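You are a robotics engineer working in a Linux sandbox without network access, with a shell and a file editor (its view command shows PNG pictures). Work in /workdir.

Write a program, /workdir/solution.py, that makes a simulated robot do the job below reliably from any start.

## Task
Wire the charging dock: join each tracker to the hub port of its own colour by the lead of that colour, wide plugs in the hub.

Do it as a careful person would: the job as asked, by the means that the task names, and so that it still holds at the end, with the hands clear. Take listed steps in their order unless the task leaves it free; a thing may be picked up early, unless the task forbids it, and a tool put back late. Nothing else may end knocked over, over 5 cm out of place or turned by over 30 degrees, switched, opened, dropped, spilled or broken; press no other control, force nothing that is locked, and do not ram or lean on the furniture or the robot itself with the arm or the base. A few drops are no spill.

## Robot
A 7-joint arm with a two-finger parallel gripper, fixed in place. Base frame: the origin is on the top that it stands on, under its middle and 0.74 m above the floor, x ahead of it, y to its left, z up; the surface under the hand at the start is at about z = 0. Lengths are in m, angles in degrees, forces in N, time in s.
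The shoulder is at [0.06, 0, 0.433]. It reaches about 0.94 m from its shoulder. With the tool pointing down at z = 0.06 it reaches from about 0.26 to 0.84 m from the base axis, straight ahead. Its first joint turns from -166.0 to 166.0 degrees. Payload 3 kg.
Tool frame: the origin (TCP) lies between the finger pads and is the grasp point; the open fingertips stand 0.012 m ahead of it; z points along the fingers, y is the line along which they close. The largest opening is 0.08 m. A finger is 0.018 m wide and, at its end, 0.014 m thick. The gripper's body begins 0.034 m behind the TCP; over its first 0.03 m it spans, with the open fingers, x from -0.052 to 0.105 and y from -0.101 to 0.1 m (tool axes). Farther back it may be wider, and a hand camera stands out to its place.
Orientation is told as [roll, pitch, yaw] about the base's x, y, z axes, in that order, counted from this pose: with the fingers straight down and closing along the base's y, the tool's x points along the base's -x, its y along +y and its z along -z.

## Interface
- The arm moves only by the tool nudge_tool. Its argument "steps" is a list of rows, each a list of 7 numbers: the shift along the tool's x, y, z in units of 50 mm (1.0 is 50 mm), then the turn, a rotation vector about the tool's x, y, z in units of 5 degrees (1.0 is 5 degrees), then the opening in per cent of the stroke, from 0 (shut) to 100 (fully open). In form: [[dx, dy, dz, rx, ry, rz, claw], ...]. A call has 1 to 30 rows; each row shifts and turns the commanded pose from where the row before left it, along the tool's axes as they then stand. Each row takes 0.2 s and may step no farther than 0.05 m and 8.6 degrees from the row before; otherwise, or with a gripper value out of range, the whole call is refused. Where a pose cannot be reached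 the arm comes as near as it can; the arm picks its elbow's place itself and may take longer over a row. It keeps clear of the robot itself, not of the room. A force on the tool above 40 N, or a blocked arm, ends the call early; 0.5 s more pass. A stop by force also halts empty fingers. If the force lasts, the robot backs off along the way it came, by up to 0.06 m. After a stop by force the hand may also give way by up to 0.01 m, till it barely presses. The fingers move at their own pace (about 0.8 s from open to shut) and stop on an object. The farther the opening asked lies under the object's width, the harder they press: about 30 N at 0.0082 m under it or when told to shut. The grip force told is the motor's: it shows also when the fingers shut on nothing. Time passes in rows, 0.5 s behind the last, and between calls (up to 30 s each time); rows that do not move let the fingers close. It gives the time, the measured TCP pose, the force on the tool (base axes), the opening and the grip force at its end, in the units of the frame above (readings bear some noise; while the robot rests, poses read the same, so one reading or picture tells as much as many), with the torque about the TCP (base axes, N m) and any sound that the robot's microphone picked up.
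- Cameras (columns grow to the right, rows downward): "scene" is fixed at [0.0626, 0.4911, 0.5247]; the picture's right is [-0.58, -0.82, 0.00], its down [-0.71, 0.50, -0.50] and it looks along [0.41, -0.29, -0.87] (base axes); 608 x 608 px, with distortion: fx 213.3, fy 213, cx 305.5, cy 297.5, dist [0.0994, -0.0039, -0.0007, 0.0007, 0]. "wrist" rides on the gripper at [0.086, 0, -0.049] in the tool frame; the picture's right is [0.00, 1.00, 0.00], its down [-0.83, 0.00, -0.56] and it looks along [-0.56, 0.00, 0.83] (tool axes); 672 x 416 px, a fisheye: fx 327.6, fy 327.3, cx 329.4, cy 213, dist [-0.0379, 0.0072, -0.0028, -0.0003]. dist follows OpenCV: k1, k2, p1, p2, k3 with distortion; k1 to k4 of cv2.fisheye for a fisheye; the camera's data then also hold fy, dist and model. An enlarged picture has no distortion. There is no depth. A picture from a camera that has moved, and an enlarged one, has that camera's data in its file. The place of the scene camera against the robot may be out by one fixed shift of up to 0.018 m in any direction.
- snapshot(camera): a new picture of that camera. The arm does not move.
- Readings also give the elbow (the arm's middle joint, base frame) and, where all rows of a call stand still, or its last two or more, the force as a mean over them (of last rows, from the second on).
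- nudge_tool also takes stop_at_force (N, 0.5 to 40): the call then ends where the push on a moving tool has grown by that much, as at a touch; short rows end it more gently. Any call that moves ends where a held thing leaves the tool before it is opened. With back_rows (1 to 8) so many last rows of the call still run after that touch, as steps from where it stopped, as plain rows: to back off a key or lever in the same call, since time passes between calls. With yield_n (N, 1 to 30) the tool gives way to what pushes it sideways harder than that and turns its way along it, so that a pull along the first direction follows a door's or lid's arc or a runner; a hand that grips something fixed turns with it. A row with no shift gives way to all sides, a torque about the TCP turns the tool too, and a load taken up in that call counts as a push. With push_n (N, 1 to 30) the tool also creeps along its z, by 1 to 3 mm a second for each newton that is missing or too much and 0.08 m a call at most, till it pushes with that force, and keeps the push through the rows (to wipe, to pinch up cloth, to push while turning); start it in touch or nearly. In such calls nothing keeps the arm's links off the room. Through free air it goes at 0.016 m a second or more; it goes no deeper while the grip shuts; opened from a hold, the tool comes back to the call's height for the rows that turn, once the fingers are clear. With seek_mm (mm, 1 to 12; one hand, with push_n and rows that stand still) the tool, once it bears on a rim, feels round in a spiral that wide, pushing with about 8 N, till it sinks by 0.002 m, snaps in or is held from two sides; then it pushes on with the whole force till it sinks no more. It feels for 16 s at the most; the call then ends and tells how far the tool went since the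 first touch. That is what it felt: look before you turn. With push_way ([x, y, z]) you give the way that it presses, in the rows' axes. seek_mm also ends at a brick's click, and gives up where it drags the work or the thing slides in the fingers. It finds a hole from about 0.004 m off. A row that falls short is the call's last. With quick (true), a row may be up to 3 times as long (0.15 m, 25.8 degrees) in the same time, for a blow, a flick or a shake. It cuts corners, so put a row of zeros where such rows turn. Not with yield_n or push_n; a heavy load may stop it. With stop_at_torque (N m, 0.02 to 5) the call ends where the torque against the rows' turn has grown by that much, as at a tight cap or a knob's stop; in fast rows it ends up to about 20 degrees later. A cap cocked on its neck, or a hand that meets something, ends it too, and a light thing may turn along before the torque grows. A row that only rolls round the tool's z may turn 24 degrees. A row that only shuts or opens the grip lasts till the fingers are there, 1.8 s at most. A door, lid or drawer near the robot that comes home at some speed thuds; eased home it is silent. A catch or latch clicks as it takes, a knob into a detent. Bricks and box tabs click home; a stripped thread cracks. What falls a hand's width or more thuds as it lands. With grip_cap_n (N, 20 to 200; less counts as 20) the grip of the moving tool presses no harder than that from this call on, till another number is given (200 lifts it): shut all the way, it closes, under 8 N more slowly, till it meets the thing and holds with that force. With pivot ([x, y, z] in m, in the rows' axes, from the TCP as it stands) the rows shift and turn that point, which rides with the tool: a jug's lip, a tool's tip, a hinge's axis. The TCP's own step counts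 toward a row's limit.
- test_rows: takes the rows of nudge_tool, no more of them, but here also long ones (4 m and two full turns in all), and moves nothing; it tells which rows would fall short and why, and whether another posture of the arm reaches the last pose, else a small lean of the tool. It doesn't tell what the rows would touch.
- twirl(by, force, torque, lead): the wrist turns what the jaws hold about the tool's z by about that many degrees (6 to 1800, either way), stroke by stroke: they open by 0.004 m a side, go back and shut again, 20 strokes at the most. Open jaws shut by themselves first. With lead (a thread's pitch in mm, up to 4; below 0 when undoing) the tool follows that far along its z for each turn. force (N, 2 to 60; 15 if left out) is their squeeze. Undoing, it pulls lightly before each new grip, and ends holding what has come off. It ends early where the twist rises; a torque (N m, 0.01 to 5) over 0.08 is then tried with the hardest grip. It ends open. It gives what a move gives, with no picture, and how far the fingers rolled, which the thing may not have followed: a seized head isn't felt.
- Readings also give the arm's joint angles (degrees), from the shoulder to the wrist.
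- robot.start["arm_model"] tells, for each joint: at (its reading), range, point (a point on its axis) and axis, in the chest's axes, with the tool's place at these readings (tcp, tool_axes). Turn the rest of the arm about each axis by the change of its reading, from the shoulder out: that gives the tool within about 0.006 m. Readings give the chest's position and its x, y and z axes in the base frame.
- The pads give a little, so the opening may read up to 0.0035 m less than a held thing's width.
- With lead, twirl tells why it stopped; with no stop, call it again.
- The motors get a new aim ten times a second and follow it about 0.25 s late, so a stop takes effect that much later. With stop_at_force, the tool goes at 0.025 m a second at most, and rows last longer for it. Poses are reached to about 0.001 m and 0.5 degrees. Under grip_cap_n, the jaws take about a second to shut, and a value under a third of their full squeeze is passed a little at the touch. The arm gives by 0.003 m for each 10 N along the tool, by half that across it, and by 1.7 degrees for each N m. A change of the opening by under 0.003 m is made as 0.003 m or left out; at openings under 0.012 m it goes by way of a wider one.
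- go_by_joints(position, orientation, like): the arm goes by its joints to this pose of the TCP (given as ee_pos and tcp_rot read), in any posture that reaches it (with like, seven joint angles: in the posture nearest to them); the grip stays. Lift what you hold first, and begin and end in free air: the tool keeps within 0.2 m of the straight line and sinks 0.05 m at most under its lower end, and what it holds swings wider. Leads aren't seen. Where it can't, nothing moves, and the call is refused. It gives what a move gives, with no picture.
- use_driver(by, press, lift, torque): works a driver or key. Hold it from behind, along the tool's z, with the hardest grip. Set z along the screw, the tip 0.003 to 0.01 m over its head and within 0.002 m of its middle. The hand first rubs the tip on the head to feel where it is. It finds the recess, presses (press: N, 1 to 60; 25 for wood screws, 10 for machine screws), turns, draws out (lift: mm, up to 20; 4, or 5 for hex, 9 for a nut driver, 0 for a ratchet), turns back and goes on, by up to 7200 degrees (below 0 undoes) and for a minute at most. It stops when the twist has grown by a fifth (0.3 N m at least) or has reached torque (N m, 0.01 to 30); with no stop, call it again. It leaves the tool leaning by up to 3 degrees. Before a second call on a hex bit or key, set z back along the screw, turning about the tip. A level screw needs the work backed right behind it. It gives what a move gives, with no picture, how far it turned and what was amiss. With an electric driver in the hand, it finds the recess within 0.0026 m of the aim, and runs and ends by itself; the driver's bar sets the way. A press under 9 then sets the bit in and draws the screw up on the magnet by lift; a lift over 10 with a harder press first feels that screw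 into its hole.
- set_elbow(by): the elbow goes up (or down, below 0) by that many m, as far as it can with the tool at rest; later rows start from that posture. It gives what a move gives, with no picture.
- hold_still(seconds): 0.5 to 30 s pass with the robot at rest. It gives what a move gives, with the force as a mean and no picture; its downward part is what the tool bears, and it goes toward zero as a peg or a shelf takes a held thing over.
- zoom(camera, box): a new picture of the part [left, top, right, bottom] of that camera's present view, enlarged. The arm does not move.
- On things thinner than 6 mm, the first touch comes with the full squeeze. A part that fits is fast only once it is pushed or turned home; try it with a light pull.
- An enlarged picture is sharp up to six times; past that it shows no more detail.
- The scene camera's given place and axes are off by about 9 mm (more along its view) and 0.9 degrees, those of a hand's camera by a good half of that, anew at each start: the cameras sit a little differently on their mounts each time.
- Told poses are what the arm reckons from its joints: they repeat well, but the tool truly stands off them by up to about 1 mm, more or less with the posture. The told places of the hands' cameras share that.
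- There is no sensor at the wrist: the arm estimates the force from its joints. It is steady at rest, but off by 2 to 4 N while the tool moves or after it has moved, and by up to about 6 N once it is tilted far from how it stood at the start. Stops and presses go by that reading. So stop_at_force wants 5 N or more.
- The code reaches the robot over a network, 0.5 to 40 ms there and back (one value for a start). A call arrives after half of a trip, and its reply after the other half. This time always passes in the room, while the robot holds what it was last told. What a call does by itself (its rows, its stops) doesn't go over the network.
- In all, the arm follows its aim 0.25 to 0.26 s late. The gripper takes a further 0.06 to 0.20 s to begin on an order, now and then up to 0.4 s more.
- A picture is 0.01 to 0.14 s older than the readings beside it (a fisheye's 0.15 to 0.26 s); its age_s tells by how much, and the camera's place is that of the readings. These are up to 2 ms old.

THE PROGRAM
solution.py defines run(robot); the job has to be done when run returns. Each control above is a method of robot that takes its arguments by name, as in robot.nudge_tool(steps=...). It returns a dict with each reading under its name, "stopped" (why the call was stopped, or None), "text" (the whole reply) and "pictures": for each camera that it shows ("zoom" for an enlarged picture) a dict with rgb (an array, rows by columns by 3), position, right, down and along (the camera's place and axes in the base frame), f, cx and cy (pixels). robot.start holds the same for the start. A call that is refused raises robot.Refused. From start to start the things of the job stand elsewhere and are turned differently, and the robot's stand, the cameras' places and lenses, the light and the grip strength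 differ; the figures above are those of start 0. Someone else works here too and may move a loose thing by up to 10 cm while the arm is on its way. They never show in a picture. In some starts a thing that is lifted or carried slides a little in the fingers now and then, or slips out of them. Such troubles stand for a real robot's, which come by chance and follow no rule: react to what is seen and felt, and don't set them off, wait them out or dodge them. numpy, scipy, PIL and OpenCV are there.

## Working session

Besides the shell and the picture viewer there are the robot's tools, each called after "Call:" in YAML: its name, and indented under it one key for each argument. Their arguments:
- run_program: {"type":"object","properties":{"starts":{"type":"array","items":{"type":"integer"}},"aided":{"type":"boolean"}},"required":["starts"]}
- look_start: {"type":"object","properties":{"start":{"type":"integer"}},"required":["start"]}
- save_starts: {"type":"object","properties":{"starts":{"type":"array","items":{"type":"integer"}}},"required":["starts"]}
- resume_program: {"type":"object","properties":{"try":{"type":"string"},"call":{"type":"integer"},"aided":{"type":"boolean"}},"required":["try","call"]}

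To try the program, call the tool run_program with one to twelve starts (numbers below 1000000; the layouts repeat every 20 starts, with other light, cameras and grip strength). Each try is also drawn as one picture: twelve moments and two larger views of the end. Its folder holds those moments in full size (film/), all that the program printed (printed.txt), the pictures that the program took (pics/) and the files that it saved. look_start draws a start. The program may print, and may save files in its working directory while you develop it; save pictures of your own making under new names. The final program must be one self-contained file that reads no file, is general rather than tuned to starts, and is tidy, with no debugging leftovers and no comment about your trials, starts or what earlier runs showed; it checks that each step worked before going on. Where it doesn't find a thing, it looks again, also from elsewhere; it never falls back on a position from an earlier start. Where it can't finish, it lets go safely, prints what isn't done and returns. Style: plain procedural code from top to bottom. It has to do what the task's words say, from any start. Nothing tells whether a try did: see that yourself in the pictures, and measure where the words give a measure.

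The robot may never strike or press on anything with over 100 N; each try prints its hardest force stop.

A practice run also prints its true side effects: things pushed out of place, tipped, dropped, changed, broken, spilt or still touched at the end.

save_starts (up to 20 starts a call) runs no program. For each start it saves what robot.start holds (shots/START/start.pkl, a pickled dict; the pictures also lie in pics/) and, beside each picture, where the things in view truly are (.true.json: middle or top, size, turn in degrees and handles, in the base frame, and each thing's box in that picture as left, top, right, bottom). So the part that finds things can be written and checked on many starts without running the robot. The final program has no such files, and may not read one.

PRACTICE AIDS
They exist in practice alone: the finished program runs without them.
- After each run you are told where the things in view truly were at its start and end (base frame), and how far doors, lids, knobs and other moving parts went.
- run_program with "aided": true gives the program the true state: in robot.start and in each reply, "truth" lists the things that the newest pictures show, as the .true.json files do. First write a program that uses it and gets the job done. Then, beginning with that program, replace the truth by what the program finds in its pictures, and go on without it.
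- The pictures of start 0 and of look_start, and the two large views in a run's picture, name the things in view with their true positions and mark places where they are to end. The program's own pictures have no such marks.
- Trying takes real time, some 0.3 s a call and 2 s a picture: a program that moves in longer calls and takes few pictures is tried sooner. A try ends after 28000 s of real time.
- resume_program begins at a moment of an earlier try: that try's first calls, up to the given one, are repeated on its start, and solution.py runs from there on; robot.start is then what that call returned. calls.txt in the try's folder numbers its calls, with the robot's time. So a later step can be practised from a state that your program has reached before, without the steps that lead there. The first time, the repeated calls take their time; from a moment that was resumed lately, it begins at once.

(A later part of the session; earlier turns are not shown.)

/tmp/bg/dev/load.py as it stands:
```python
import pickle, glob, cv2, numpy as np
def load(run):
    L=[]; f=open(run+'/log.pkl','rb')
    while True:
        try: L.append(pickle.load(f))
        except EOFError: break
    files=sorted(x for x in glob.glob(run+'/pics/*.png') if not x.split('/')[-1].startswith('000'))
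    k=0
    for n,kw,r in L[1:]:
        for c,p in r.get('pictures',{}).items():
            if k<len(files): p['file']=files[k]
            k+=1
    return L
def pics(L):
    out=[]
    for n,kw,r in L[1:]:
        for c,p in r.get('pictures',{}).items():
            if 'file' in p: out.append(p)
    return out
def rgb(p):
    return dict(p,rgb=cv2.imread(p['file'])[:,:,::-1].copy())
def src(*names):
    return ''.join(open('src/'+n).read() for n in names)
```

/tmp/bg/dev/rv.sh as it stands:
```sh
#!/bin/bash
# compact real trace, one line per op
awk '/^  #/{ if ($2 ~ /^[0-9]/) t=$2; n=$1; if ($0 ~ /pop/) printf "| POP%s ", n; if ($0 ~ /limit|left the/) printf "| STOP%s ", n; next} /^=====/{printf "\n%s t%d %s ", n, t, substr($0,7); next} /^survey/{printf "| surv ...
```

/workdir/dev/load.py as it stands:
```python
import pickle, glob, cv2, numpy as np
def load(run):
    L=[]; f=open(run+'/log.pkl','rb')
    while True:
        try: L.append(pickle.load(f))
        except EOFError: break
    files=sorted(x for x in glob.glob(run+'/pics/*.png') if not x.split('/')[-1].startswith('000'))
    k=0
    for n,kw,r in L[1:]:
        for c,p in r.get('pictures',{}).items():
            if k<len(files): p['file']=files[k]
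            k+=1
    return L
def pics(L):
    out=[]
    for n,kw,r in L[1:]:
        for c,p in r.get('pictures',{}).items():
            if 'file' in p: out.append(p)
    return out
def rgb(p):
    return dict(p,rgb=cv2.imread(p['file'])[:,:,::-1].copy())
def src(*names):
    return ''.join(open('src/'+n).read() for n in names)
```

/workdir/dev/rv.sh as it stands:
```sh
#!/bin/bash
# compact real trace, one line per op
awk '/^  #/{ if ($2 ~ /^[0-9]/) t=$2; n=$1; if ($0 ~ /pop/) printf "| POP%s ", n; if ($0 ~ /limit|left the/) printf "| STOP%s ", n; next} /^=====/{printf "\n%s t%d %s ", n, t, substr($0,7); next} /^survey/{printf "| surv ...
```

```bash
cd /workdir; cat src/d_plugs.py; cat dev/harness.py; cat dev/rs.sh dev/ord.sh; cat /tmp/ed.py
```

```text
# ---------------------------------------------------------------- seeing plugs

def plug_frames(poses):
    """For poses (x, y, z, yaw, pitch) of a plug's body: its axes toward the tip, to the side and up, as rows."""
    cy, sy, cp, sp = np.cos(poses[..., 3]), np.sin(poses[..., 3]), np.cos(poses[..., 4]), np.sin(poses[..., 4])
    return np.stack([np.stack(row, -1) for row in ((cp * cy, cp * sy, sp), (-sy, cy, 0 * cy), (-sp * cy, -sp * sy, cp))], -2)


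@functools.lru_cache(maxsize=None)
def plug_outline(width, thickness, pinch=0.0):
    """Points on the outline of a plug's body and collar, for each side that it is seen from, and their normals.

    Pinch is how much of the body's rear half the pads hide on either side."""
    half, top = width / 2, thickness / 2 - 0.0008
    points = np.zeros((3, 3, 32, 3))
    for ahead, aside in itertools.product((-1, 0, 1), repeat=2):
        marks = []
        for side in (-1, 1):
            level = -top if side == aside else top
            marks += [(a, side * (half - pinch * (a < 0.002)), level) for a in np.linspace(-0.011, 0.011, 7)]
            marks += [(a, side * (0.0034 + (a - SHOULDER) / 9), 0) for a in (-0.016, -0.018, -0.020)]
            marks += [(SHOULDER, side * (half - b), -top if ahead < 0 else top) for b in (0.0014, 0.0018, 0.0022)]
            marks += [(-SHOULDER, side * b * half, 0.0005 if ahead > 0 else top) for b in (0.15, 0.4, 0.6)]
        points[ahead + 1, aside + 1] = marks
    normals = [normal for side in (-1, 1) for normal in [(0, side, 0)] * 10 + [(-1, 0, 0)] * 3 + [(1, 0, 0)] * 3]
    return points, np.array(normals, float)


def plug_scores(view, evidence, outline, poses, gap, either_way=False):
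    """How well the picture shows a plug at each pose, up to 1, by probes that gap inside and outside its outline."""
    frames = plug_frames(poses)
    toward = np.einsum("nij,nj->ni", frames, unit(view["centre"] - poses[:, :3]))
    facing = (toward[:, :2] > 0.1).astype(int) - (toward[:, :2] < -0.1) + 1
    points, normals = outline[0][facing[:, 0], facing[:, 1]], outline[1]
    probes = np.concatenate([points - normals * gap, points + normals * gap], 1)
    inner, outer = np.split(sample(evidence, project(view, probes @ frames + poses[:, None, :3])), 2, 1)
    contrast = np.abs(inner - outer) if either_way else inner - outer
    return np.tanh(1.5 * np.maximum(contrast, -0.2)).mean(1) / np.tanh(1.5)


def softened(view, evidence, point, blur):
    """The part of the evidence round a point, blurred by that length, with the view that belongs to it."""
    scale = view["focal"] / ((point - view["centre"]) @ view["axes"][:, 2])
    shrink = max(1.0, blur * scale / 2)
    half = int(0.04 * scale / shrink)
    corner = project(view, point) - half * shrink
    part = cv2.warpAffine(evidence, np.c_[np.eye(2) * shrink, corner], (2 * half, 2 * half),
                          flags=cv2.INTER_LINEAR | cv2.WARP_INVERSE_MAP, borderMode=cv2.BORDER_REPLICATE)
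    part_view = dict(view, focal=view["focal"] / shrink, cx=(view["cx"] - corner[0]) / shrink, cy=(view["cy"] - corner[1]) / shrink)
    return part_view, cv2.GaussianBlur(part, (0, 0), max(0.3, blur * scale / shrink))


def level_play(x, y, yaw):
    """The likely changes of a plug's pose that keep it level, as rows."""
    return np.array([[x, 0, 0, 0, 0], [0, y, 0, 0, 0], [0, 0, 0, yaw, 0]])


def fit_plug(view, evidence, outline, first, play, gaps, stiffness=0.0, either_way=False):
    """The best pose that the rows of play lead to from the first one, by random search in a shrinking cloud: (score, pose)."""
    random = np.random.default_rng(0)
    middle, spread, pose = np.zeros(len(play)), np.eye(len(play)), first
    for gap in gaps:
        soft = softened(view, evidence, pose[:3], 0.5 * gap)
        for _ in range(2):
            shares = random.multivariate_normal(middle, spread, 50 * len(play), method="eigh")
            scores = plug_scores(*soft, outline, first + shares @ play, gap, either_way)
            best = shares[np.argsort(stiffness * (shares ** 2).sum(1) - scores)[:len(shares) // 10]]
            middle, spread = best.mean(0), 0.3 * spread + np.cov(best.T)
        pose = first + middle @ play
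    return float(plug_scores(view, evidence, outline, pose[None], 0.0008, either_way)[0]), pose


def lead_evidence(view, distance):
    """For each colour a picture that is 0 on the bench and about 1 on a lead of that colour at that distance."""
    scale = view["focal"] / distance
    image = cv2.GaussianBlur(balanced(view["rgb"]), (0, 0), 0.7)
    hue, strength = hue_and_strength(image)
    strength = np.maximum(strength - 0.08, 0)
    near = np.ones((int(0.0015 * scale) | 1,) * 2, np.uint8)
    coloured = strength / np.maximum(cv2.dilate(strength, near), 0.25)
    evidence = {name: coloured * near_hue(hue, name) for name in HUES}
    light = np.log(image.min(2) + 8)
    size = max(8, int(len(light) / scale / 0.002))
    small, taken = (cv2.resize(a, (size, size), interpolation=cv2.INTER_AREA) for a in (light, coloured))
    bench = np.maximum(cv2.morphologyEx(small + 9 * (taken > 0.1).astype(np.float32), cv2.MORPH_OPEN, np.ones((13, 13), np.uint8)),
                       cv2.medianBlur((small * 40).astype(np.uint8), 21) / np.float32(40))
    above = np.maximum(light - cv2.resize(bench, light.shape[::-1]) - 0.03, 0) * (strength < 0.1)
    evidence["white"] = above / np.maximum(cv2.dilate(above, near), 0.13)
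    evidence["light"] = light / 0.2
    return evidence


def white_cords(light, coloured, scale):
    """A picture that is about 1 on thin bright lines with darker, colourless bench on both sides."""
    shrink = min(1.0, 1 / (0.0006 * scale))
    small, taken = (cv2.resize(a, None, fx=shrink, fy=shrink, interpolation=cv2.INTER_AREA) for a in (light, coloured))
    taken = 5 * np.minimum(taken * 4, 1)
    y, x = np.mgrid[-14:15, -14:15] / (scale * shrink)
    ridge = np.zeros_like(small)
    for angle in np.arange(10) * np.pi / 10:
        along, across = x * np.cos(angle) + y * np.sin(angle), y * np.cos(angle) - x * np.sin(angle)
        strips = [np.exp(-(along / 0.003) ** 2 - ((across - offset) / 0.0006) ** 2) for offset in (0, -0.0034, 0.0034)]
        middle, left, right = (cv2.filter2D(small + sign * taken, -1, strip / strip.sum()) for strip, sign in zip(strips, (-1, 1, 1)))
        ridge = np.maximum(ridge, middle - np.maximum(left, right))
    return np.minimum(cv2.resize(ridge, light.shape[::-1]) / 0.675, 1)


def hide(view, image, corners):
    """Blank the part of a picture that a convex body with these corners covers."""
    pixels = np.clip(project(view, np.asarray(corners)), -8000, 8000).astype(np.int32)
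    cv2.fillConvexPoly(image, cv2.convexHull(pixels), 0)


def box_corners(xs, ys, zs):
    return np.array(list(itertools.product(xs, ys, zs)), float)


def bench_evidence(view):
    """The evidence of a picture from above. Its layer clear is 0 where the dock or the hand hides the bench.

    Under cords it has a layer for each colour that leaves out the bench's pale patches, and with them the white plugs."""
    evidence = lead_evidence(view, view["centre"][2])
    clear = np.ones_like(evidence["light"])
    hide(view, clear, box_corners((-0.30, 0.30), (-0.2, 0.0005), (0, HUB_TOP)))
    hide(view, clear, box_corners((-0.05, 0.011), (-0.11, 0.11), (-0.03, 0.013)) @ view["tool_axes"].T + view["tool"])
    cords = {name: evidence[name] * clear for name in HUES}
    cords["white"] = clear * white_cords(evidence["light"], np.max([evidence[name] for name in HUES], 0), view["focal"] / view["centre"][2])
    return dict(evidence, clear=clear, cords=cords)


def find_plugs(view, evidence, colour, seats):
    """The loose plugs that the evidence of one colour shows; seats are the places of this colour's seated plugs."""
    loose = evidence[colour] * evidence["clear"]
    for x in seats:
        hide(view, loose, box_corners((x - 0.009, x + 0.009), (0, 0.032), (0.030, 0.038)))
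    scale = view["focal"] / view["centre"][2]
    solid = (cv2.GaussianBlur(loose, (0, 0), 0.0006 * scale) > 0.5).astype(np.uint8)
    depth = cv2.distanceTransform(solid, cv2.DIST_L2, 3) / scale
    turns, shifts = (g.ravel() for g in np.meshgrid(np.radians(np.arange(0, 360, 10)), np.arange(-3, 4) * 0.003))
    thinner = 0.0004 + 1.2 / scale if colour == "white" else -0.0004
    found = []
    for _ in range(10 if colour == "white" else 4):
        row, column = np.unravel_index(depth.argmax(), depth.shape)
        if depth[row, column] < 0.0034:
            break
        cv2.circle(depth, (int(column), int(row)), int(0.016 * scale), 0, -1)
        point = on_level(view, [column, row], 0.007)
        poses = np.c_[point[:2] + shifts[:, None] * np.c_[np.cos(turns), np.sin(turns)], 0 * turns + LYING_Z, turns, 0 * turns]
        soft = softened(view, loose, point, 0.001)
        fits = {}
        for shape, (width, thickness) in BODY.items():
            outline = plug_outline(round(width - thinner, 4), thickness)
            scores = plug_scores(*soft, outline, poses, 0.002)
            fits[shape] = (0.0, None)
            if scores.max() > 0.4:
                fits[shape] = fit_plug(view, loose, outline, poses[scores.argmax()], level_play(0.0015, 0.0015, 0.08), (0.0012, 0.0006))
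        shape = max(fits, key=lambda name: fits[name][0])
        if fits[shape][0] > 0.4:
            found.append({"colour": colour, "score": fits[shape][0], "pose": fits[shape][1], "on edge": shape == "on edge",
                          "wideness": fits["wide"][0] - fits["narrow"][0]})
    return found


def hanging(places):
    """The places, each at the height at which a cord from a seated plug would pass it."""
    return np.concatenate([places[..., :2], np.interp(places[..., 1:2], (0.045, 0.09, 0.16), (PORT_Z, 0.025, 0.005))], -1)


def lying(places):
    return np.concatenate([places[..., :2], np.full_like(places[..., :1], 0.004)], -1)


def cord_layer(view, evidence, colour, without):
    """The evidence of one colour's cord, blanked along these places."""
    layer = evidence["cords"][colour].copy()
    for place in without:
        hide(view, layer, place + box_corners((-0.0035, 0.0035), (-0.0035, 0.0035), (0,)))
    return layer


def follow_cord(view, evidence, colour, pose, level, length, without=()):
    """Trace the cord of a plug at this pose, up to a long gap: its places, its directions, and where it is seen."""
    soft = cv2.GaussianBlur(cord_layer(view, evidence, colour, without), (0, 0), 0.001 * view["focal"] / view["centre"][2])
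    rear = pose[:3] + COLLAR_END * heading(pose[3])
    start = on_level(view, project(view, rear), level(rear)[2])
    bends = np.linspace(-0.24, 0.24, 7)
    paths, scores = np.array([[[start[0], start[1], pose[3] + np.pi, 1.0]]]), np.zeros(1)
    for _ in range(int(length / CORD_STEP)):
        angles = (paths[:, -1, 2:3] + bends).ravel()
        places = np.repeat(paths[:, -1, :2], len(bends), 0) + CORD_STEP * np.c_[np.cos(angles), np.sin(angles)]
        pixels = project(view, level(places))
        in_view = in_picture(view, pixels) & (sample(evidence["clear"], pixels) > 0.5)
        seen = sample(soft, pixels) * in_view
        totals = (scores[:, None] - 3 * bends ** 2).ravel() + np.where(in_view, np.minimum(seen, 0.8), 0.4 * (places[:, 1] > 0.01))
        order = np.argsort(-totals)
        unlike = np.unique(np.round(np.c_[places / 0.0015, angles / 0.08])[order], axis=0, return_index=True)[1]
        kept = order[np.sort(unlike)[:400]]
        paths, scores = np.concatenate([paths[kept // len(bends)], np.c_[places, angles, seen][kept, None]], 1), totals[kept]
    shown = np.flatnonzero(paths[0, :, 3] > 0.45)
    path = paths[0, :shown[np.argmax(np.diff(shown, append=np.inf) > 10)] + 1]
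    return level(path[:, :2]), path[:, 2], path[:, 3] > 0.45


import pickle as _pickle, time as _time
_inner = run
np.set_printoptions(suppress=True, linewidth=200, legacy='1.25')
LOG = []
class _Spy:
    def __init__(s, robot):
        s._r = robot; s.start = robot.start; s.Refused = robot.Refused; s.n = 0; s.truth = {}
        s.f = open('log.pkl', 'wb'); _pickle.dump(('start', {}, robot.start), s.f); s.keep(robot.start)
    def keep(s, r):
        for t in r.get('truth', []) or []: s.truth[t['name']] = t
    def __getattr__(s, name):
        f = getattr(s._r, name)
        def call(**kw):
            r = f(**kw); s.n += 1; s.keep(r)
            q = dict(r); q['pictures'] = {c: {k: v for k, v in p.items() if k != 'rgb'} for c, p in r.get('pictures', {}).items()}
            _pickle.dump((name, kw, q), s.f); s.f.flush()
            if 'ee_pos' in r:
                print('  #%d' % s.n, r['t'], r['ee_pos'], r['tcp_rot'], 'F', r['force'], 'w', r['gripper_width'], r['grasp_force'], [round(j) for j in r['joint angles']], r.get('heard', ''), r['stopped'] or '', file=s.out)
            else: print('  #%d' % s.n, name, kw if name != 'test_rows' else r['text'], file=s.out)
            s.out.flush()
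            return r
        return call
def run(robot):
    import builtins
    spy = _Spy(robot); spy.out = open('trace.txt', 'w'); plain = builtins.print
    def both(*a, **k):
        if 'file' in k: return plain(*a, **k)
        plain(*a, file=spy.out); spy.out.flush()
        if str(a[0]).startswith(('Not', 'All')): plain(*a)
    globals()['print'] = both
    t0 = _time.time()
    try: _inner(spy)
    finally: plain('real s', round(_time.time() - t0), 'cpu', round(_time.process_time(), 1))
#!/bin/bash
# shorter real trace
dev/rv.sh $1 2000 | sed -E 's/\| in hand (wide|narrow) ([0-9.]+) \[[^]]*\] ([0-9.]+) \[[^ ]+ [^ ]+ [^ ]+ [^ ]+ ([^]]*)\]/| ih \2 \3 p\4/g; s/seek snap ([-0-9.]+) \[[^]]*\]/SNAP/g; s/stopped in row [0-9]+: the force on the tool changed[^[]*\[[^]]*\]/stop/g; s/\| seat [a-z]+ [a-z]+ ([0-9.]+) \[[^ ]+ ([^ ]+) [^ ]+ ([^ ]+) [^]]*\]/| s \1 \2 \3/g; s/^\| calibration.*//' | cut -c1-${2:-330}
#!/bin/bash
# ord.sh NAME "order" starts...
cd /workdir; n=$1; o=$2; shift 2
if [ -n "$o" ]; then export SET="$SET
ORDER='$o'.split(); next_plug=lambda bench: min((p for p in bench['plugs'] if bench['tries'][port_of(p)]<MOST_TRIES), key=lambda p: ORDER.index(p['colour'][0]+p['kind'][0])+10*(bench['tries'][port_of(p)]//4), default=None)"; fi
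LIMIT=${LIMIT:-420} python3 dev/fake.py /tmp/$n "$@" > /tmp/$n.log 2>&1
def sub(f,a,b):
    s=open(f).read(); assert s.count(a)==1,(f,a,s.count(a)); open(f,'w').write(s.replace(a,b))
```

```bash
cd /workdir; cat dev/tr.py dev/mont.py dev/x0.py dev/x2.py; ls; ls runs 2>/dev/null | tail -30
```

```text
import sys,re; sys.path.insert(0,'dev')
from load import *
np.set_printoptions(suppress=True,linewidth=200)
# tr.py RUN first last name...: the calls in the dock's frame with the true places of these plugs (gw, rn, ...)
run=sys.argv[1]; L=load(run); C=dict(r='red',y='yellow',g='green',b='blue',w='white'); K=dict(w='wide',n='narrow')
for l in open(run+'/trace.txt'):
    if l.startswith('calibration'): o=np.array([float(x) for x in re.findall(r'\[(.*?)\]',l)[1].split()][:2]+[0])
o=np.round((o-[0,21,0])/25)*25+[0,21,0]
for i in range(int(sys.argv[2]),int(sys.argv[3])+1):
    f,kw,r=L[i]
    if 'ee_pos' not in r: continue
    s=''
    for a in sys.argv[4:]:
        for t in r.get('truth',[]):
            if t['name']==f'{K[a[1]]} {C[a[0]]} plug': s+=' %s %s %d %d'%(a,(np.array(t['centre'])*1000-o).round().astype(int),t['yaw']%360-180,t['tilt'])
    print('#%d t%.0f'%(i,r['t']),(np.array(r['ee_pos'])*1000-o).round(1),np.round(r['tcp_rot']).astype(int),'F',np.round(r.get('mean force',r['force'])).astype(int),'w%.1f'%(r['gripper_width']*1000),s,r.get('heard',''),(r['stopped'] or '')[11:60])
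import sys; sys.path.insert(0,'dev')
from load import *
run=sys.argv[1]; L=load(run)
ims=[]
for a in sys.argv[2:]:
    n=int(a)
    while not any('file' in p for p in L[n][2].get('pictures',{}).values()) or L[n][0] not in('zoom','snapshot'): n+=1
    p=list(L[n][2]['pictures'].values())[0]
    im=cv2.imread(p['file']); s=600/im.shape[0]; im=cv2.resize(im,(600,600),interpolation=cv2.INTER_AREA)
    cv2.putText(im,'#%d'%n,(5,22),0,0.8,(0,0,255),2); ims.append(im)
c=min(3,len(ims))
while len(ims)%c: ims.append(0*ims[0])
cv2.imwrite('/tmp/m.png',np.vstack([np.hstack(ims[i:i+c]) for i in range(0,len(ims),c)]))

PORTS={('green','wide'):-0.058,('red','wide'):-0.029,('yellow','wide'):0,('white','wide'):0.029,('blue','wide'):0.058,('green','narrow'):-0.262,('white','narrow'):-0.19,('blue','narrow'):-0.118,('red','narrow'):0.118,('yellow','narrow'):0.19}
CAL={44:([3.8,-4.22,4.14,6.03,7.5,8.66,5.54],[376.12,272.18,0.55,0.29]),50:([-0.68,-5.41,-9.57,-2.37,1.08,-4.97,13.06],[374.65,271.62,0.43,1.57])}
def setup(robot,n,loose):
    m,p=(np.array(a)/1000 for a in CAL[n])
    arm={"robot":robot,"mount":m,"opening":robot.start["gripper_width"],"origin":np.zeros(3),"frame":np.eye(3),"popped":False}
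    note(arm,robot.start); work_from(arm,p[:3],spin(UP*p[3])); ports=PORTS
    bench={"ports":ports,"seated":set(ports)-set(loose),"proud":set(),"limits":dict.fromkeys(ports,0.018),"plugs":[],"tries":dict.fromkeys(ports,0),
             "reseated":dict.fromkeys(ports,0),"missed":{port:[] for port in ports},"map":{c:np.zeros(MAP_SHAPE,np.float32) for c in COLOURS},"curl":1}
    return arm,bench
def true(arm,port,label=''):
    t=arm["robot"].truth[f"{port[1]} {port[0]} plug"]; c=(np.array(t['centre'])-arm['origin'])@arm['frame']
    print(label,'true',(c*1000).round(),t['yaw'],t['tilt'],t['foot_top_z'],'tcp',(arm['pos']*1000).round(1),'w',arm['width'],arm['reply']['force']); return c,t['foot_top_z'][1]
def see(arm,bench,port):
    c,top=true(arm,port); plug={"colour":port[0],"kind":port[1],"pose":np.r_[c,WAY_YAW,0]}
    plug,view,evidence=inspect(arm,bench,plug)
    print("=====",round(plug["score"],2),(plug["pose"][:2]*1000).round(1),round((np.degrees(plug["pose"][3])+270)%360-180),plug["on edge"],round(plug["wideness"],2))
    return plug,view,evidence,top
def roll_over(arm,plug,port,sign):
    way=heading(plug["pose"][3]); side=np.cross(UP,way)*sign; axes=tool_axes(way,2)
    c,_=true(arm,port)
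    come_down(arm,above(c-0.002*way-0.007*side,0.005),axes,0.0); true(arm,port,'down')
    move(arm,leg(arm['aim']+0.014*side,step=0.001),push_n=6); arm['aim']=arm['pos']; true(arm,port,'half')
    move(arm,leg(arm['aim']+0.014*side,step=0.001),push_n=6); arm['aim']=arm['pos']; true(arm,port,'rolled')
    look(arm,260,(330,290))
    fly(arm,leg(arm['aim']+0.02*UP,step=0.004),leg(above(arm['aim']))); true(arm,port,'lifted')
def grab(arm,plug,port,place=0.0,tilt=7):
    way=heading(plug["pose"][3]); axes=tool_axes(way,tilt)
    come_down(arm,above(plug["pose"][:3]+place*way,0.001),axes,0.024); move(arm,leg(opening=0)); true(arm,port,'held')
def run(robot):
    port=('green','wide'); arm,bench=setup(robot,44,[port,('red','wide'),('red','narrow')])
    plug,view,evidence,top=see(arm,bench,port)
    grab(arm,plug,port)
    root=np.array([-0.262,0.06,0.0]); way=unit(np.array([0.08,0.2,0])-root); axes=tool_axes(way,7)
    fly(arm,leg(above(arm['aim'],0.04),step=0.02),leg(above(root+0.22*way,0.04),axes,step=0.02)); true(arm,port,'out')
    move(arm,leg(above(root+0.37*way,0.04),step=0.004),stop_at_force=6); true(arm,port,'taut')
    print(arm['reply']['stopped'])
    fly(arm,leg(arm['aim']-0.01*way))
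    come_down(arm,above(arm['aim'],0.001),axes); true(arm,port,'down')
    let_go(arm); true(arm,port,'free')
    see(arm,bench,port)
    look_down(arm,bench,-0.12,0.12,0.27,400)
MUJOCO_LOG.TXT
__pycache__
dev
pics
runs
shots
solution.py
src
start0
010_start9
011_start0
011_start4
011_start5
012_start0
012_start4
012_start5
013_start21
013_start28
013_start32
014_start41
014_start43
014_start46
015_start44
015_start47
015_start50
016_start44
017_start44
018_start62
018_start63
018_start65
018_start68
018_start73
018_start79
019_start82
019_start83
019_start88
019_start91
019_start93
019_start98
```

```bash
cd /workdir; dev/rs.sh runs/019_start82 260; python3 - <<'E'
import sys; sys.path.insert(0,'dev')
from load import *
L=load('runs/019_start82')
for i in range(135,145):
    r=L[i][2]
    if r.get('truth'):
        for t in r['truth']:
            if 'plug' in t['name'] or 'lead' in t['name']: print(i,t)
        break
E
```

```text
#22 t27 green narrow 0.98 [-74. 92.9] -35 -0.39 | grip body at 0 tilt 25 open 18 price 0.05 | ih 0.89 0.93 p-39.6 | SNAP | s 0.76 -1.8 -8. 
#36 t53 green wide 0.94 [-42.8 56.3] 52 0.41 | grip body at 0 tilt 14 roll -8 open 22 price 0.24 | ih 0.8 0.84 p-55.8 | SNAP | s 0.86 -2.2 -3.1 
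#50 t84 red wide 0.95 [136.4 167.6] 1 0.48 | grip collar at -23 tilt 7 open 22 run-in 24 out [-1. 53.] price 2.82 | take failed 3.7 
#56 t94 red wide 0.95 [136.2 167.4] 0 0.33 | grip cord at -24 tilt 7 open 12 out [-0. 60.] price 3.73 | put down [145. 120.] 0 
#69 t114 red wide 0.96 [139.6 123.8] -12 0.46 | grip collar at -23 tilt 7 open 12 run-in -2 price 1.04 | ih 0.92 0.91 p3.1 | ih 0.54 0.7 p112.1 | SNAP | s 0.77 -1.7 6.8 
#87 t143 red narrow 0.95 [34.7 184.6] -117 -0.49 | grip body at 0 tilt 14 open 18 price 0.00 | ih 0.72 0.81 p-114.6 | SNAP | s 0.67 -0.2 5. 
#103 t174 yellow wide 0.93 [147.8 26.6] -14 0.35 | grip collar at -23 tilt 7 open 12 run-in -2 price 0.50 | ih 0.91 0.9 p-5. | ih 0.56 0.63 p44.6 | SNAP | s 0.66 0.2 -9. 
#119 t197 yellow narrow 0.76 [75.3 44.7] 2 True -0.23 | grip any at 0 tilt 7 open 15 price 3.07 | taut 7 stop | put down [210. 171.] 122 
#134 t226 yellow narrow 0.75 [238.1 195.9] 130 True -0.28 | grip tipping at 0 tilt 2 roll -16 open 0 price 1.00 | STOP#137 
#141 t243 yellow narrow 0.76 [245.9 189.6] 127 True -0.15 | grip tipping at 0 tilt 2 roll 16 open 0 price 1.19 
#148 t261 yellow narrow 0.79 [248.4 191.3] 125 True -0.13 | grip any at 10 tilt 7 open 15 price 3.26 | taut 7 stop | put down [190. 199.] 130 
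#161 t288 yellow narrow 0.77 [203.1 214.8] 152 True -0.14 | grip tipping at 0 tilt 2 turn -180 roll -16 open 0 price 1.24 
#168 t302 yellow narrow 0.76 [208.1 216.6] 149 True -0.12 | grip any at 10 tilt 7 open 15 price 3.41 | taut 5 stop | put down [227. 141.] 114 
#181 t330 yellow narrow 0.76 [242.1 147.9] 134 True -0.26 | grip tipping at 0 tilt 2 turn -180 roll -16 open 0 price 2.01 
#188 t344 yellow narrow 0.74 [251. 150.1] 129 True -0.12 | grip tipping at 0 tilt 2 turn -180 roll 16 open 0 price 1.20 
#195 t358 yellow narrow 0.74 [252.7 155.] 128 True -0.14 | grip any at 10 tilt 7 turn -15 open 21 price 3.58 | taut 7 stop | put down [210. 171.] 122 
#208 t384 yellow narrow 0.77 [221.6 180.6] 148 True -0.18 | grip tipping at 0 tilt 2 turn -180 roll -16 open 0 price 1.65 
#215 t397 yellow narrow 0.78 [225.3 192.1] 146 True -0.14 | grip tipping at 0 tilt 2 roll -16 open 0 price 2.43 | STOP#218 
#222 t416 yellow narrow 0.76 [227.1 196.1] 145 True -0.1 | grip any at -12 tilt 7 turn 15 open 21 price 3.58 | taut 8 stop | put down [190. 199.] 130 
#239 t448 yellow narrow 0.45 [73.5 239.1] -151 True 0.0 | grip cord at -44 tilt 20 turn -13 open 12 out [4. -60.] price 4.17 | take failed 32.4 
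#245 t463 white narrow 0.9 [-290.6 101.2] 2 -0.3 | grip body at 0 tilt 25 open 18 price 0.29 | ih 0.96 0.98 p-243.3 | SNAP | s 0.97 -1.6 8.3 
#260 t490 white wide 0.9 [-217.3 78.1] -38 0.34 | grip cord at -76 tilt 7 turn 32 open 12 out [29. 53.] price 4.51 | put down [-50. 120.] 52 
#275 t517 white wide 0.62 [-173.9 154.9] -104 -0.02 | grip cord at -40 tilt 7 turn 59 open 12 out [60. -0.] price 4.39 | put down [-50. 100.] 34 
#290 t547 white wide 0.78 [-52.7 162.2] 151 0.41 | grip collar at -23 tilt 7 open 12 run-in -2 price 0.63 | ih 1.04 1.05 p17.3 | SNAP | s 0.96 -1.1 -1. 
#306 t577 blue wide 0.97 [-132. 85.6] -1 0.4 | grip collar at -23 tilt 7 open 22 run-in 36 out [1. 52.] price 2.71 | take failed 0.3 0.0151 
#315 t590 blue wide 0.97 [-131.7 85.6] -1 0.44 | grip any at 10 tilt 7 open 22 price 3.22 | put down [-20. 170.] 34 
#328 t608 blue wide 0.81 [-11.2 140.7] 51 0.27 | grip collar at -23 tilt 7 open 12 run-in -2 price 0.63 | ih 0.51 0.66 p-131.3 | ih 0.41 0.55 p-154.8 | seek 10.7 [0.0016, -0.0002, -0.0002] | STOP#340 | press False False 0.0053 [1.0, 0.2, 1.5] | ih 0.55 0.7 p-1
#354 t675 blue narrow 0.88 [-199.3 16.4] -43 -0.36 | grip cord at -152 tilt 7 turn -41 open 12 price 6.79 | take failed 3.8 0.0 
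#362 t690 blue narrow 0.92 [-196.7 20.] -42 -0.46 | grip cord at -148 tilt 20 turn -36 open 12 price 7.86 | take failed 3.7 0.0 | Not done: these plugs are not in their ports: narrow yellow, narrow blue 

135 {'name': 'red lead', 'centre': [0.349, 0.356, 0.024], 'corners': [[0.395, 0.305, 0.033], [0.391, 0.393, 0.007], [0.253, 0.325, 0.032], [0.247, 0.305, 0.034]], 'top_z': 0.034}
135 {'name': 'wide red plug', 'centre': [0.246, 0.285, 0.034], 'size': [0.016, 0.009, 0.045], 'yaw': 179.0, 'tilt': 90, 'foot_top_z': [0.029, 0.039]}
135 {'name': 'narrow red plug', 'centre': [0.394, 0.286, 0.034], 'size': [0.012, 0.009, 0.042], 'yaw': 176.0, 'tilt': 91, 'foot_top_z': [0.029, 0.039]}
135 {'name': 'yellow lead', 'centre': [0.393, 0.379, 0.02], 'corners': [[0.476, 0.394, 0.01], [0.498, 0.453, 0.02], [0.279, 0.318, 0.033], [0.277, 0.305, 0.034]], 'top_z': 0.037}
135 {'name': 'wide yellow plug', 'centre': [0.276, 0.285, 0.034], 'size': [0.016, 0.009, 0.045], 'yaw': 177.0, 'tilt': 90, 'foot_top_z': [0.029, 0.039]}
135 {'name': 'narrow yellow plug', 'centre': [0.512, 0.464, 0.012], 'size': [0.012, 0.009, 0.042], 'yaw': -129.0, 'tilt': 65, 'foot_top_z': [-0.003, 0.027]}
135 {'name': 'green lead', 'centre': [0.117, 0.369, 0.019], 'corners': [[0.217, 0.305, 0.036], [0.171, 0.387, 0.016], [0.077, 0.401, 0.008], [0.014, 0.305, 0.034]], 'top_z': 0.036}
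135 {'name': 'wide green plug', 'centre': [0.217, 0.285, 0.035], 'size': [0.016, 0.009, 0.045], 'yaw': 180.0, 'tilt': 87, 'foot_top_z': [0.029, 0.041]}
135 {'name': 'narrow green plug', 'centre': [0.014, 0.286, 0.034], 'size': [0.012, 0.009, 0.042], 'yaw': 178.0, 'tilt': 90, 'foot_top_z': [0.03, 0.039]}
135 {'name': 'blue lead', 'centre': [0.11, 0.455, 0.002], 'corners': [[0.142, 0.376, 0.005], [0.128, 0.514, 0.002], [0.083, 0.508, 0.002], [0.082, 0.375, 0.005]], 'top_z': 0.005}
135 {'name': 'wide blue plug', 'centre': [0.143, 0.356, 0.005], 'size': [0.016, 0.009, 0.045], 'yaw': -179.0, 'tilt': 90, 'foot_top_z': [0.0, 0.009]}
135 {'name': 'narrow blue plug', 'centre': [0.083, 0.356, 0.005], 'size': [0.012, 0.009, 0.042], 'yaw': -179.0, 'tilt': 90, 'foot_top_z': [0.0, 0.009]}
135 {'name': 'white lead', 'centre': [0.012, 0.473, 0.002], 'corners': [[0.045, 0.395, 0.005], [0.025, 0.534, 0.002], [-0.013, 0.529, 0.002], [-0.015, 0.393, 0.005]], 'top_z': 0.005}
135 {'name': 'wide white plug', 'centre': [0.046, 0.375, 0.005], 'size': [0.016, 0.009, 0.045], 'yaw': -178.0, 'tilt': 90, 'foot_top_z': [0.0, 0.009]}
135 {'name': 'narrow white plug', 'centre': [-0.014, 0.374, 0.005], 'size': [0.012, 0.009, 0.042], 'yaw': -178.0, 'tilt': 90, 'foot_top_z': [0.0, 0.009]}
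```

```bash
cd /workdir; python3 dev/mont.py runs/019_start82 100 116 132 146 179 206; python3 dev/tr.py runs/019_start82 100 150 yn
```

```text
#100 t172 [118.3 121.  132.2] [ 0 22 90] F [ 0 -1  3] w15.3  yn [87 49  5] 4 90  
#102 t174 [154.2 134.8 131.3] [ 0 22 90] F [ 0 -1  2] w15.3  yn [87 49  5] 4 90  
#105 t178 [153.9  51.6  56.3] [ 0  7 76] F [2 0 3] w12.4  yn [87 49  5] 4 90  
#106 t180 [154.2  51.6  13.5] [ 0  7 76] F [ 0 -3  8] w12.4  yn [87 48  5] 4 90  
#107 t181 [153.3  50.   14.2] [ 0  7 76] F [1 1 2] w12.4  yn [87 48  5] 4 90  
#108 t182 [153.3  50.   14.3] [ 0  7 76] F [1 1 3] w5.0  yn [87 48  5] 4 90  
#110 t186 [-0.2 79.5 89.7] [ 0  7 90] F [0 0 2] w5.0  yn [76 46  6] -175 90  
#112 t188 [-0.1 47.6 43. ] [ 0  9 88] F [2 1 3] w4.8  yn [75 46  7] -178 90  
#113 t192 [ 0.6 38.  44.5] [ 0  6 88] F [ 2 11  2] w4.8  yn [76 46  7] -178 90 snap row 3: it sank and bears again, or is held from t
#114 t193 [ 0.5 37.9 45.4] [ 0  6 88] F [2 0 1] w12.0  yn [76 46  7] -178 90  
#115 t194 [ 0.7 40.  90.1] [ 0  6 88] F [1 0 2] w12.0  yn [76 46  7] -178 90  
#116 t196 [  0.  120.7 132.4] [ 0 22 90] F [ 1 -1  2] w12.0  yn [76 46  7] -178 90  
#118 t198 [ 75.6 135.1 131.5] [ 0 22 90] F [1 0 3] w12.0  yn [76 46  7] -178 90  
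#121 t201 [74.4 46.  56.4] [ 0  7 92] F [ 2 -1  3] w16.0  yn [76 46  7] -178 90  
#122 t203 [75.7 46.2 13.2] [ 0  7 92] F [1 0 6] w15.8  yn [76 46  7] -178 90  
#123 t204 [75.7 46.2 13.2] [ 0  7 92] F [1 1 4] w8.2  yn [75 46  6] -3 90  
#125 t209 [209.4 170.3  90.3] [   0    7 -148] F [-1 -1  0] w8.2  yn [209 170  83] 122 90  
#126 t214 [287.9 218.9  88.5] [   0    7 -148] F [-2 -2  2] w8.2  yn [288 219  82] 125 90  row 25: the force on the tool changed by as much 
#127 t216 [210.  171.2  58. ] [   0    7 -148] F [1 0 3] w8.2  yn [210 171  51] 134 90  
#128 t218 [209.  169.8  13.7] [   0    7 -148] F [ 1 -1  3] w8.2  yn [209 170   7] 128 90  
#129 t219 [209.  169.8  13.6] [   0    7 -148] F [ 1 -1  3] w22.3  yn [237 196  11] 60 70  
#130 t221 [207.1 168.3  89.9] [   0    7 -148] F [ 1 -2  1] w22.3  yn [237 193  12] 51 65  
#131 t224 [189.5 204.  122.4] [ 0 32 90] F [ 2 -1  3] w22.3  yn [237 193  12] 51 65  
#133 t226 [218.8 225.7 122.5] [ 0 32 90] F [-1 -2  1] w22.3  yn [237 193  12] 51 65  
#136 t232 [235.8 198.   56.1] [  16    2 -140] F [ 2 -2  3] w0.0  yn [237 193  12] 51 65  
#137 t234 [236.2 197.7  27.2] [  16    2 -140] F [-1 -1  3] w0.4  yn [238 195   8] 127 90  row 9: the force on the tool passed its limit at 
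#138 t238 [224.2 211.6  19. ] [  16    2 -140] F [ 1 -1  3] w0.0  yn [235 195   5] 116 90  
#139 t240 [223.9 211.5  90.4] [  16    2 -140] F [2 0 2] w22.1  yn [244 188  12] 44 66  
#140 t243 [219.1 224.9 122.5] [ 0 32 90] F [ 0 -1  3] w22.1  yn [244 188  12] 44 66  
#143 t250 [247.9 186.2  56.5] [ -16    2 -144] F [ 1 -1  2] w0.0  yn [244 188  12] 44 66  
#144 t252 [247.6 186.   24.6] [ -16    2 -144] F [ 3 -2  4] w0.0  yn [243 191   6] -82 90  row 9: the force on the tool changed by as much a
#145 t256 [259.2 170.5  21.3] [ -16    2 -144] F [2 0 2] w0.0  yn [250 184   6] -58 88  
#146 t257 [258.9 170.8  89.5] [ -16    2 -144] F [2 0 0] w22.1  yn [246 189   7] 34 86  
#147 t262 [225.9 220.5 122.2] [ 0 32 90] F [0 0 4] w22.1  yn [246 189   7] 34 86  
#150 t268 [255.7 195.8  56.1] [   0    7 -146] F [ 0 -2  2] w16.0  yn [246 189   7] 34 86  
```

View /tmp/m.png

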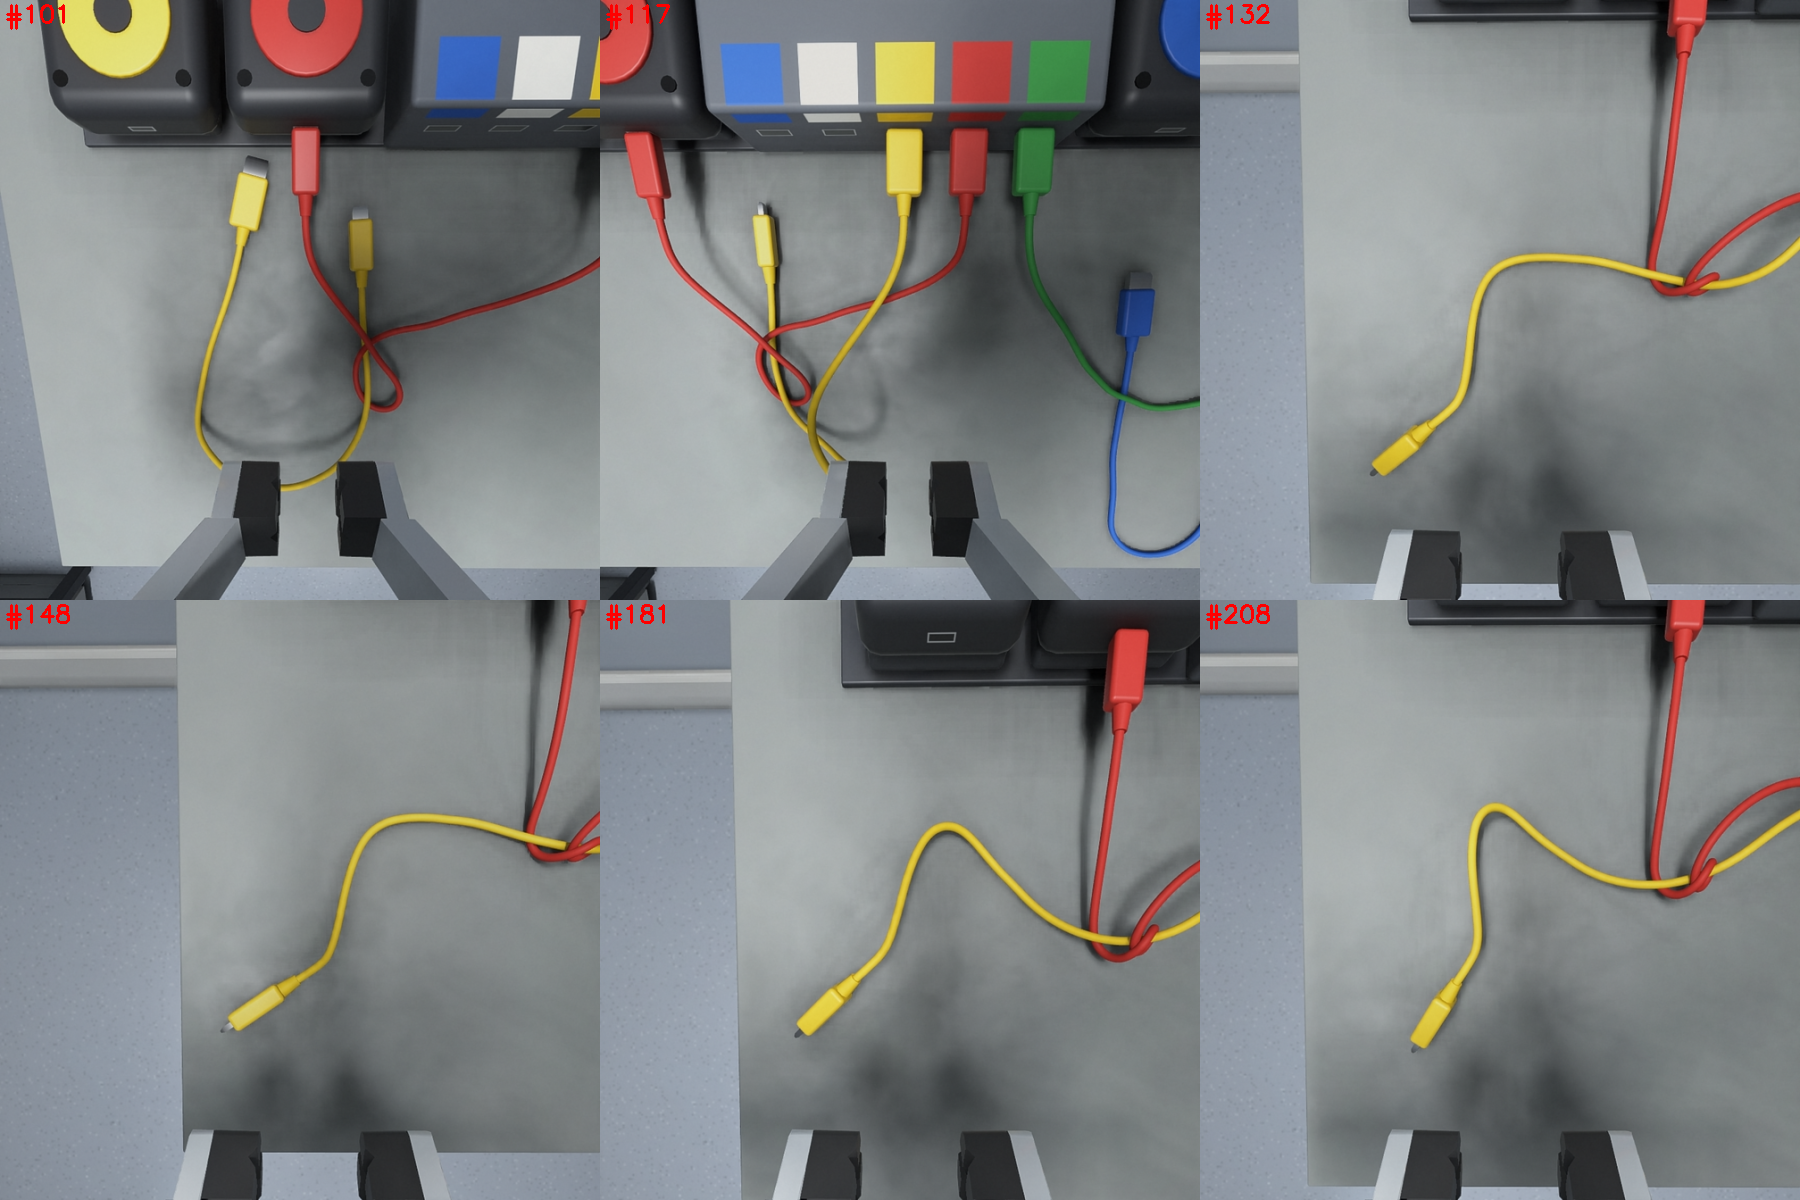

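```bash
cd /workdir; python3 - <<'E'
import sys,glob; sys.path.insert(0,'dev')
from load import *
for run in sorted(glob.glob('runs/01[3-9]_*')):
    try: L=load(run)
    except Exception as e: print(run,e); continue
    T={}
    for f,kw,r in L:
        for t in r.get('truth',[]) or []:
            if 'plug' in t['name']: T[t['name']]=t
    print(run,[(n,t['yaw']) for n,t in T.items() if abs(t['centre'][2]-0.034)<0.003 and abs(t['yaw'])<120])
E
grep -h calibration runs/019_start82/trace.txt runs/018_start73/trace.txt runs/019_start98/trace.txt; dev/rs.sh runs/018_start73 200 | grep True; cat dev/x1.py | head -30; head -5 runs/019_start82/calls.txt; sed -n 130,136p runs/019_start82/calls.txt | cut -c1-200
```

```text
runs/013_start21 []
runs/013_start28 []
runs/013_start32 []
runs/014_start41 []
runs/014_start43 []
runs/014_start46 []
runs/015_start44 []
runs/015_start47 []
runs/015_start50 []
runs/016_start44 []
runs/017_start44 []
runs/018_start62 []
runs/018_start63 []
runs/018_start65 []
runs/018_start68 []
runs/018_start73 [('wide white plug', 1.0)]
runs/018_start79 []
runs/019_start82 [('wide white plug', 4.0)]
runs/019_start83 []
runs/019_start88 []
runs/019_start91 []
runs/019_start93 []
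runs/019_start98 []
calibration [-3.02  1.55 -0.76 -4.43 -1.73  0.67  2.57] [274.75 270.74  -0.34  -2.4 ] 0.24 [60, 59, 64, 180, 180]
calibration [-2.75  2.33 -4.37 -0.25 -3.02  0.58 23.51] [274.75 270.73  -0.35  -2.22] 0.28 [60, 60, 63, 204, 204, 28, 50]
calibration [ 2.49 -2.82 -3.19 -3.23  1.83 -3.71  0.88] [374.56 270.76   0.47   3.01] 0.24 [60, 41, 63, 180, 180]
calibration [ 1.72 -2.36 -3.27 -0.7   4.35  1.07  1.81] [374.62 270.75   0.54  -3.55] 0.39 [60, 50, 64, 204, 203, 47, 40]
calibration [-0.07  0.57  1.5  -5.55 -1.56 -7.29  6.3 ] [375.7  271.17   0.19   3.15] 0.3 [60, 60, 61, 180, 180]
calibration [-0.66  0.35  2.14 -6.97  0.68 -4.34  1.5 ] [375.76 271.17   0.21  -0.64] 0.4 [60, 60, 61, 204, 204, 43, 40]
#194 t353 red narrow 0.79 [200.6 179.7] 121 True -0.54 | grip any at 10 tilt 7 open 15 price 3.26 | taut 4 stop | put down [225. 153.] 114 
#207 t382 red narrow 0.78 [226.7 152.7] 110 True -0.25 | grip any at 0 tilt 7 open 15 price 3.49 | taut 4 stop | put down [207. 187.] 122 
#316 t580 white wide 0.73 [-118.1 199.7] -26 True -0.29 | grip any at 10 tilt 7 open 15 price 3.86 | taut 6 stop | put down [108. 199.] 118 
#347 t654 red narrow 0.79 [212.2 189.8] 107 True -0.18 | grip any at 10 tilt 7 open 15 price 3.41 | taut 4 stop | put down [225. 153.] 114 
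#360 t681 red narrow 0.78 [231.4 156.1] 103 True -0.17 | grip any at 10 tilt 7 open 15 price 3.28 | taut 2 stop | put down [207. 187.] 122 | Not done: these plugs are not in their ports: narrow red 
def run(robot):
    port=('green','wide'); arm,bench=setup(robot,44,[port,('red','wide'),('red','narrow')])
    for sign in (1,-1):
        plug,view,evidence,top=see(arm,bench,port)
        if top<0.012: return
        roll_over(arm,plug,port,sign)
    see(arm,bench,port)
1 2.6 s nudge_tool
2 2.6 s zoom
3 4.7 s nudge_tool
4 4.7 s zoom
5 7.0 s nudge_tool
130 220.6 s nudge_tool
131 224.4 s nudge_tool
132 224.4 s zoom
133 226.2 s nudge_tool
134 226.2 s zoom
135 227.8 s test_rows
136 231.9 s nudge_tool
```

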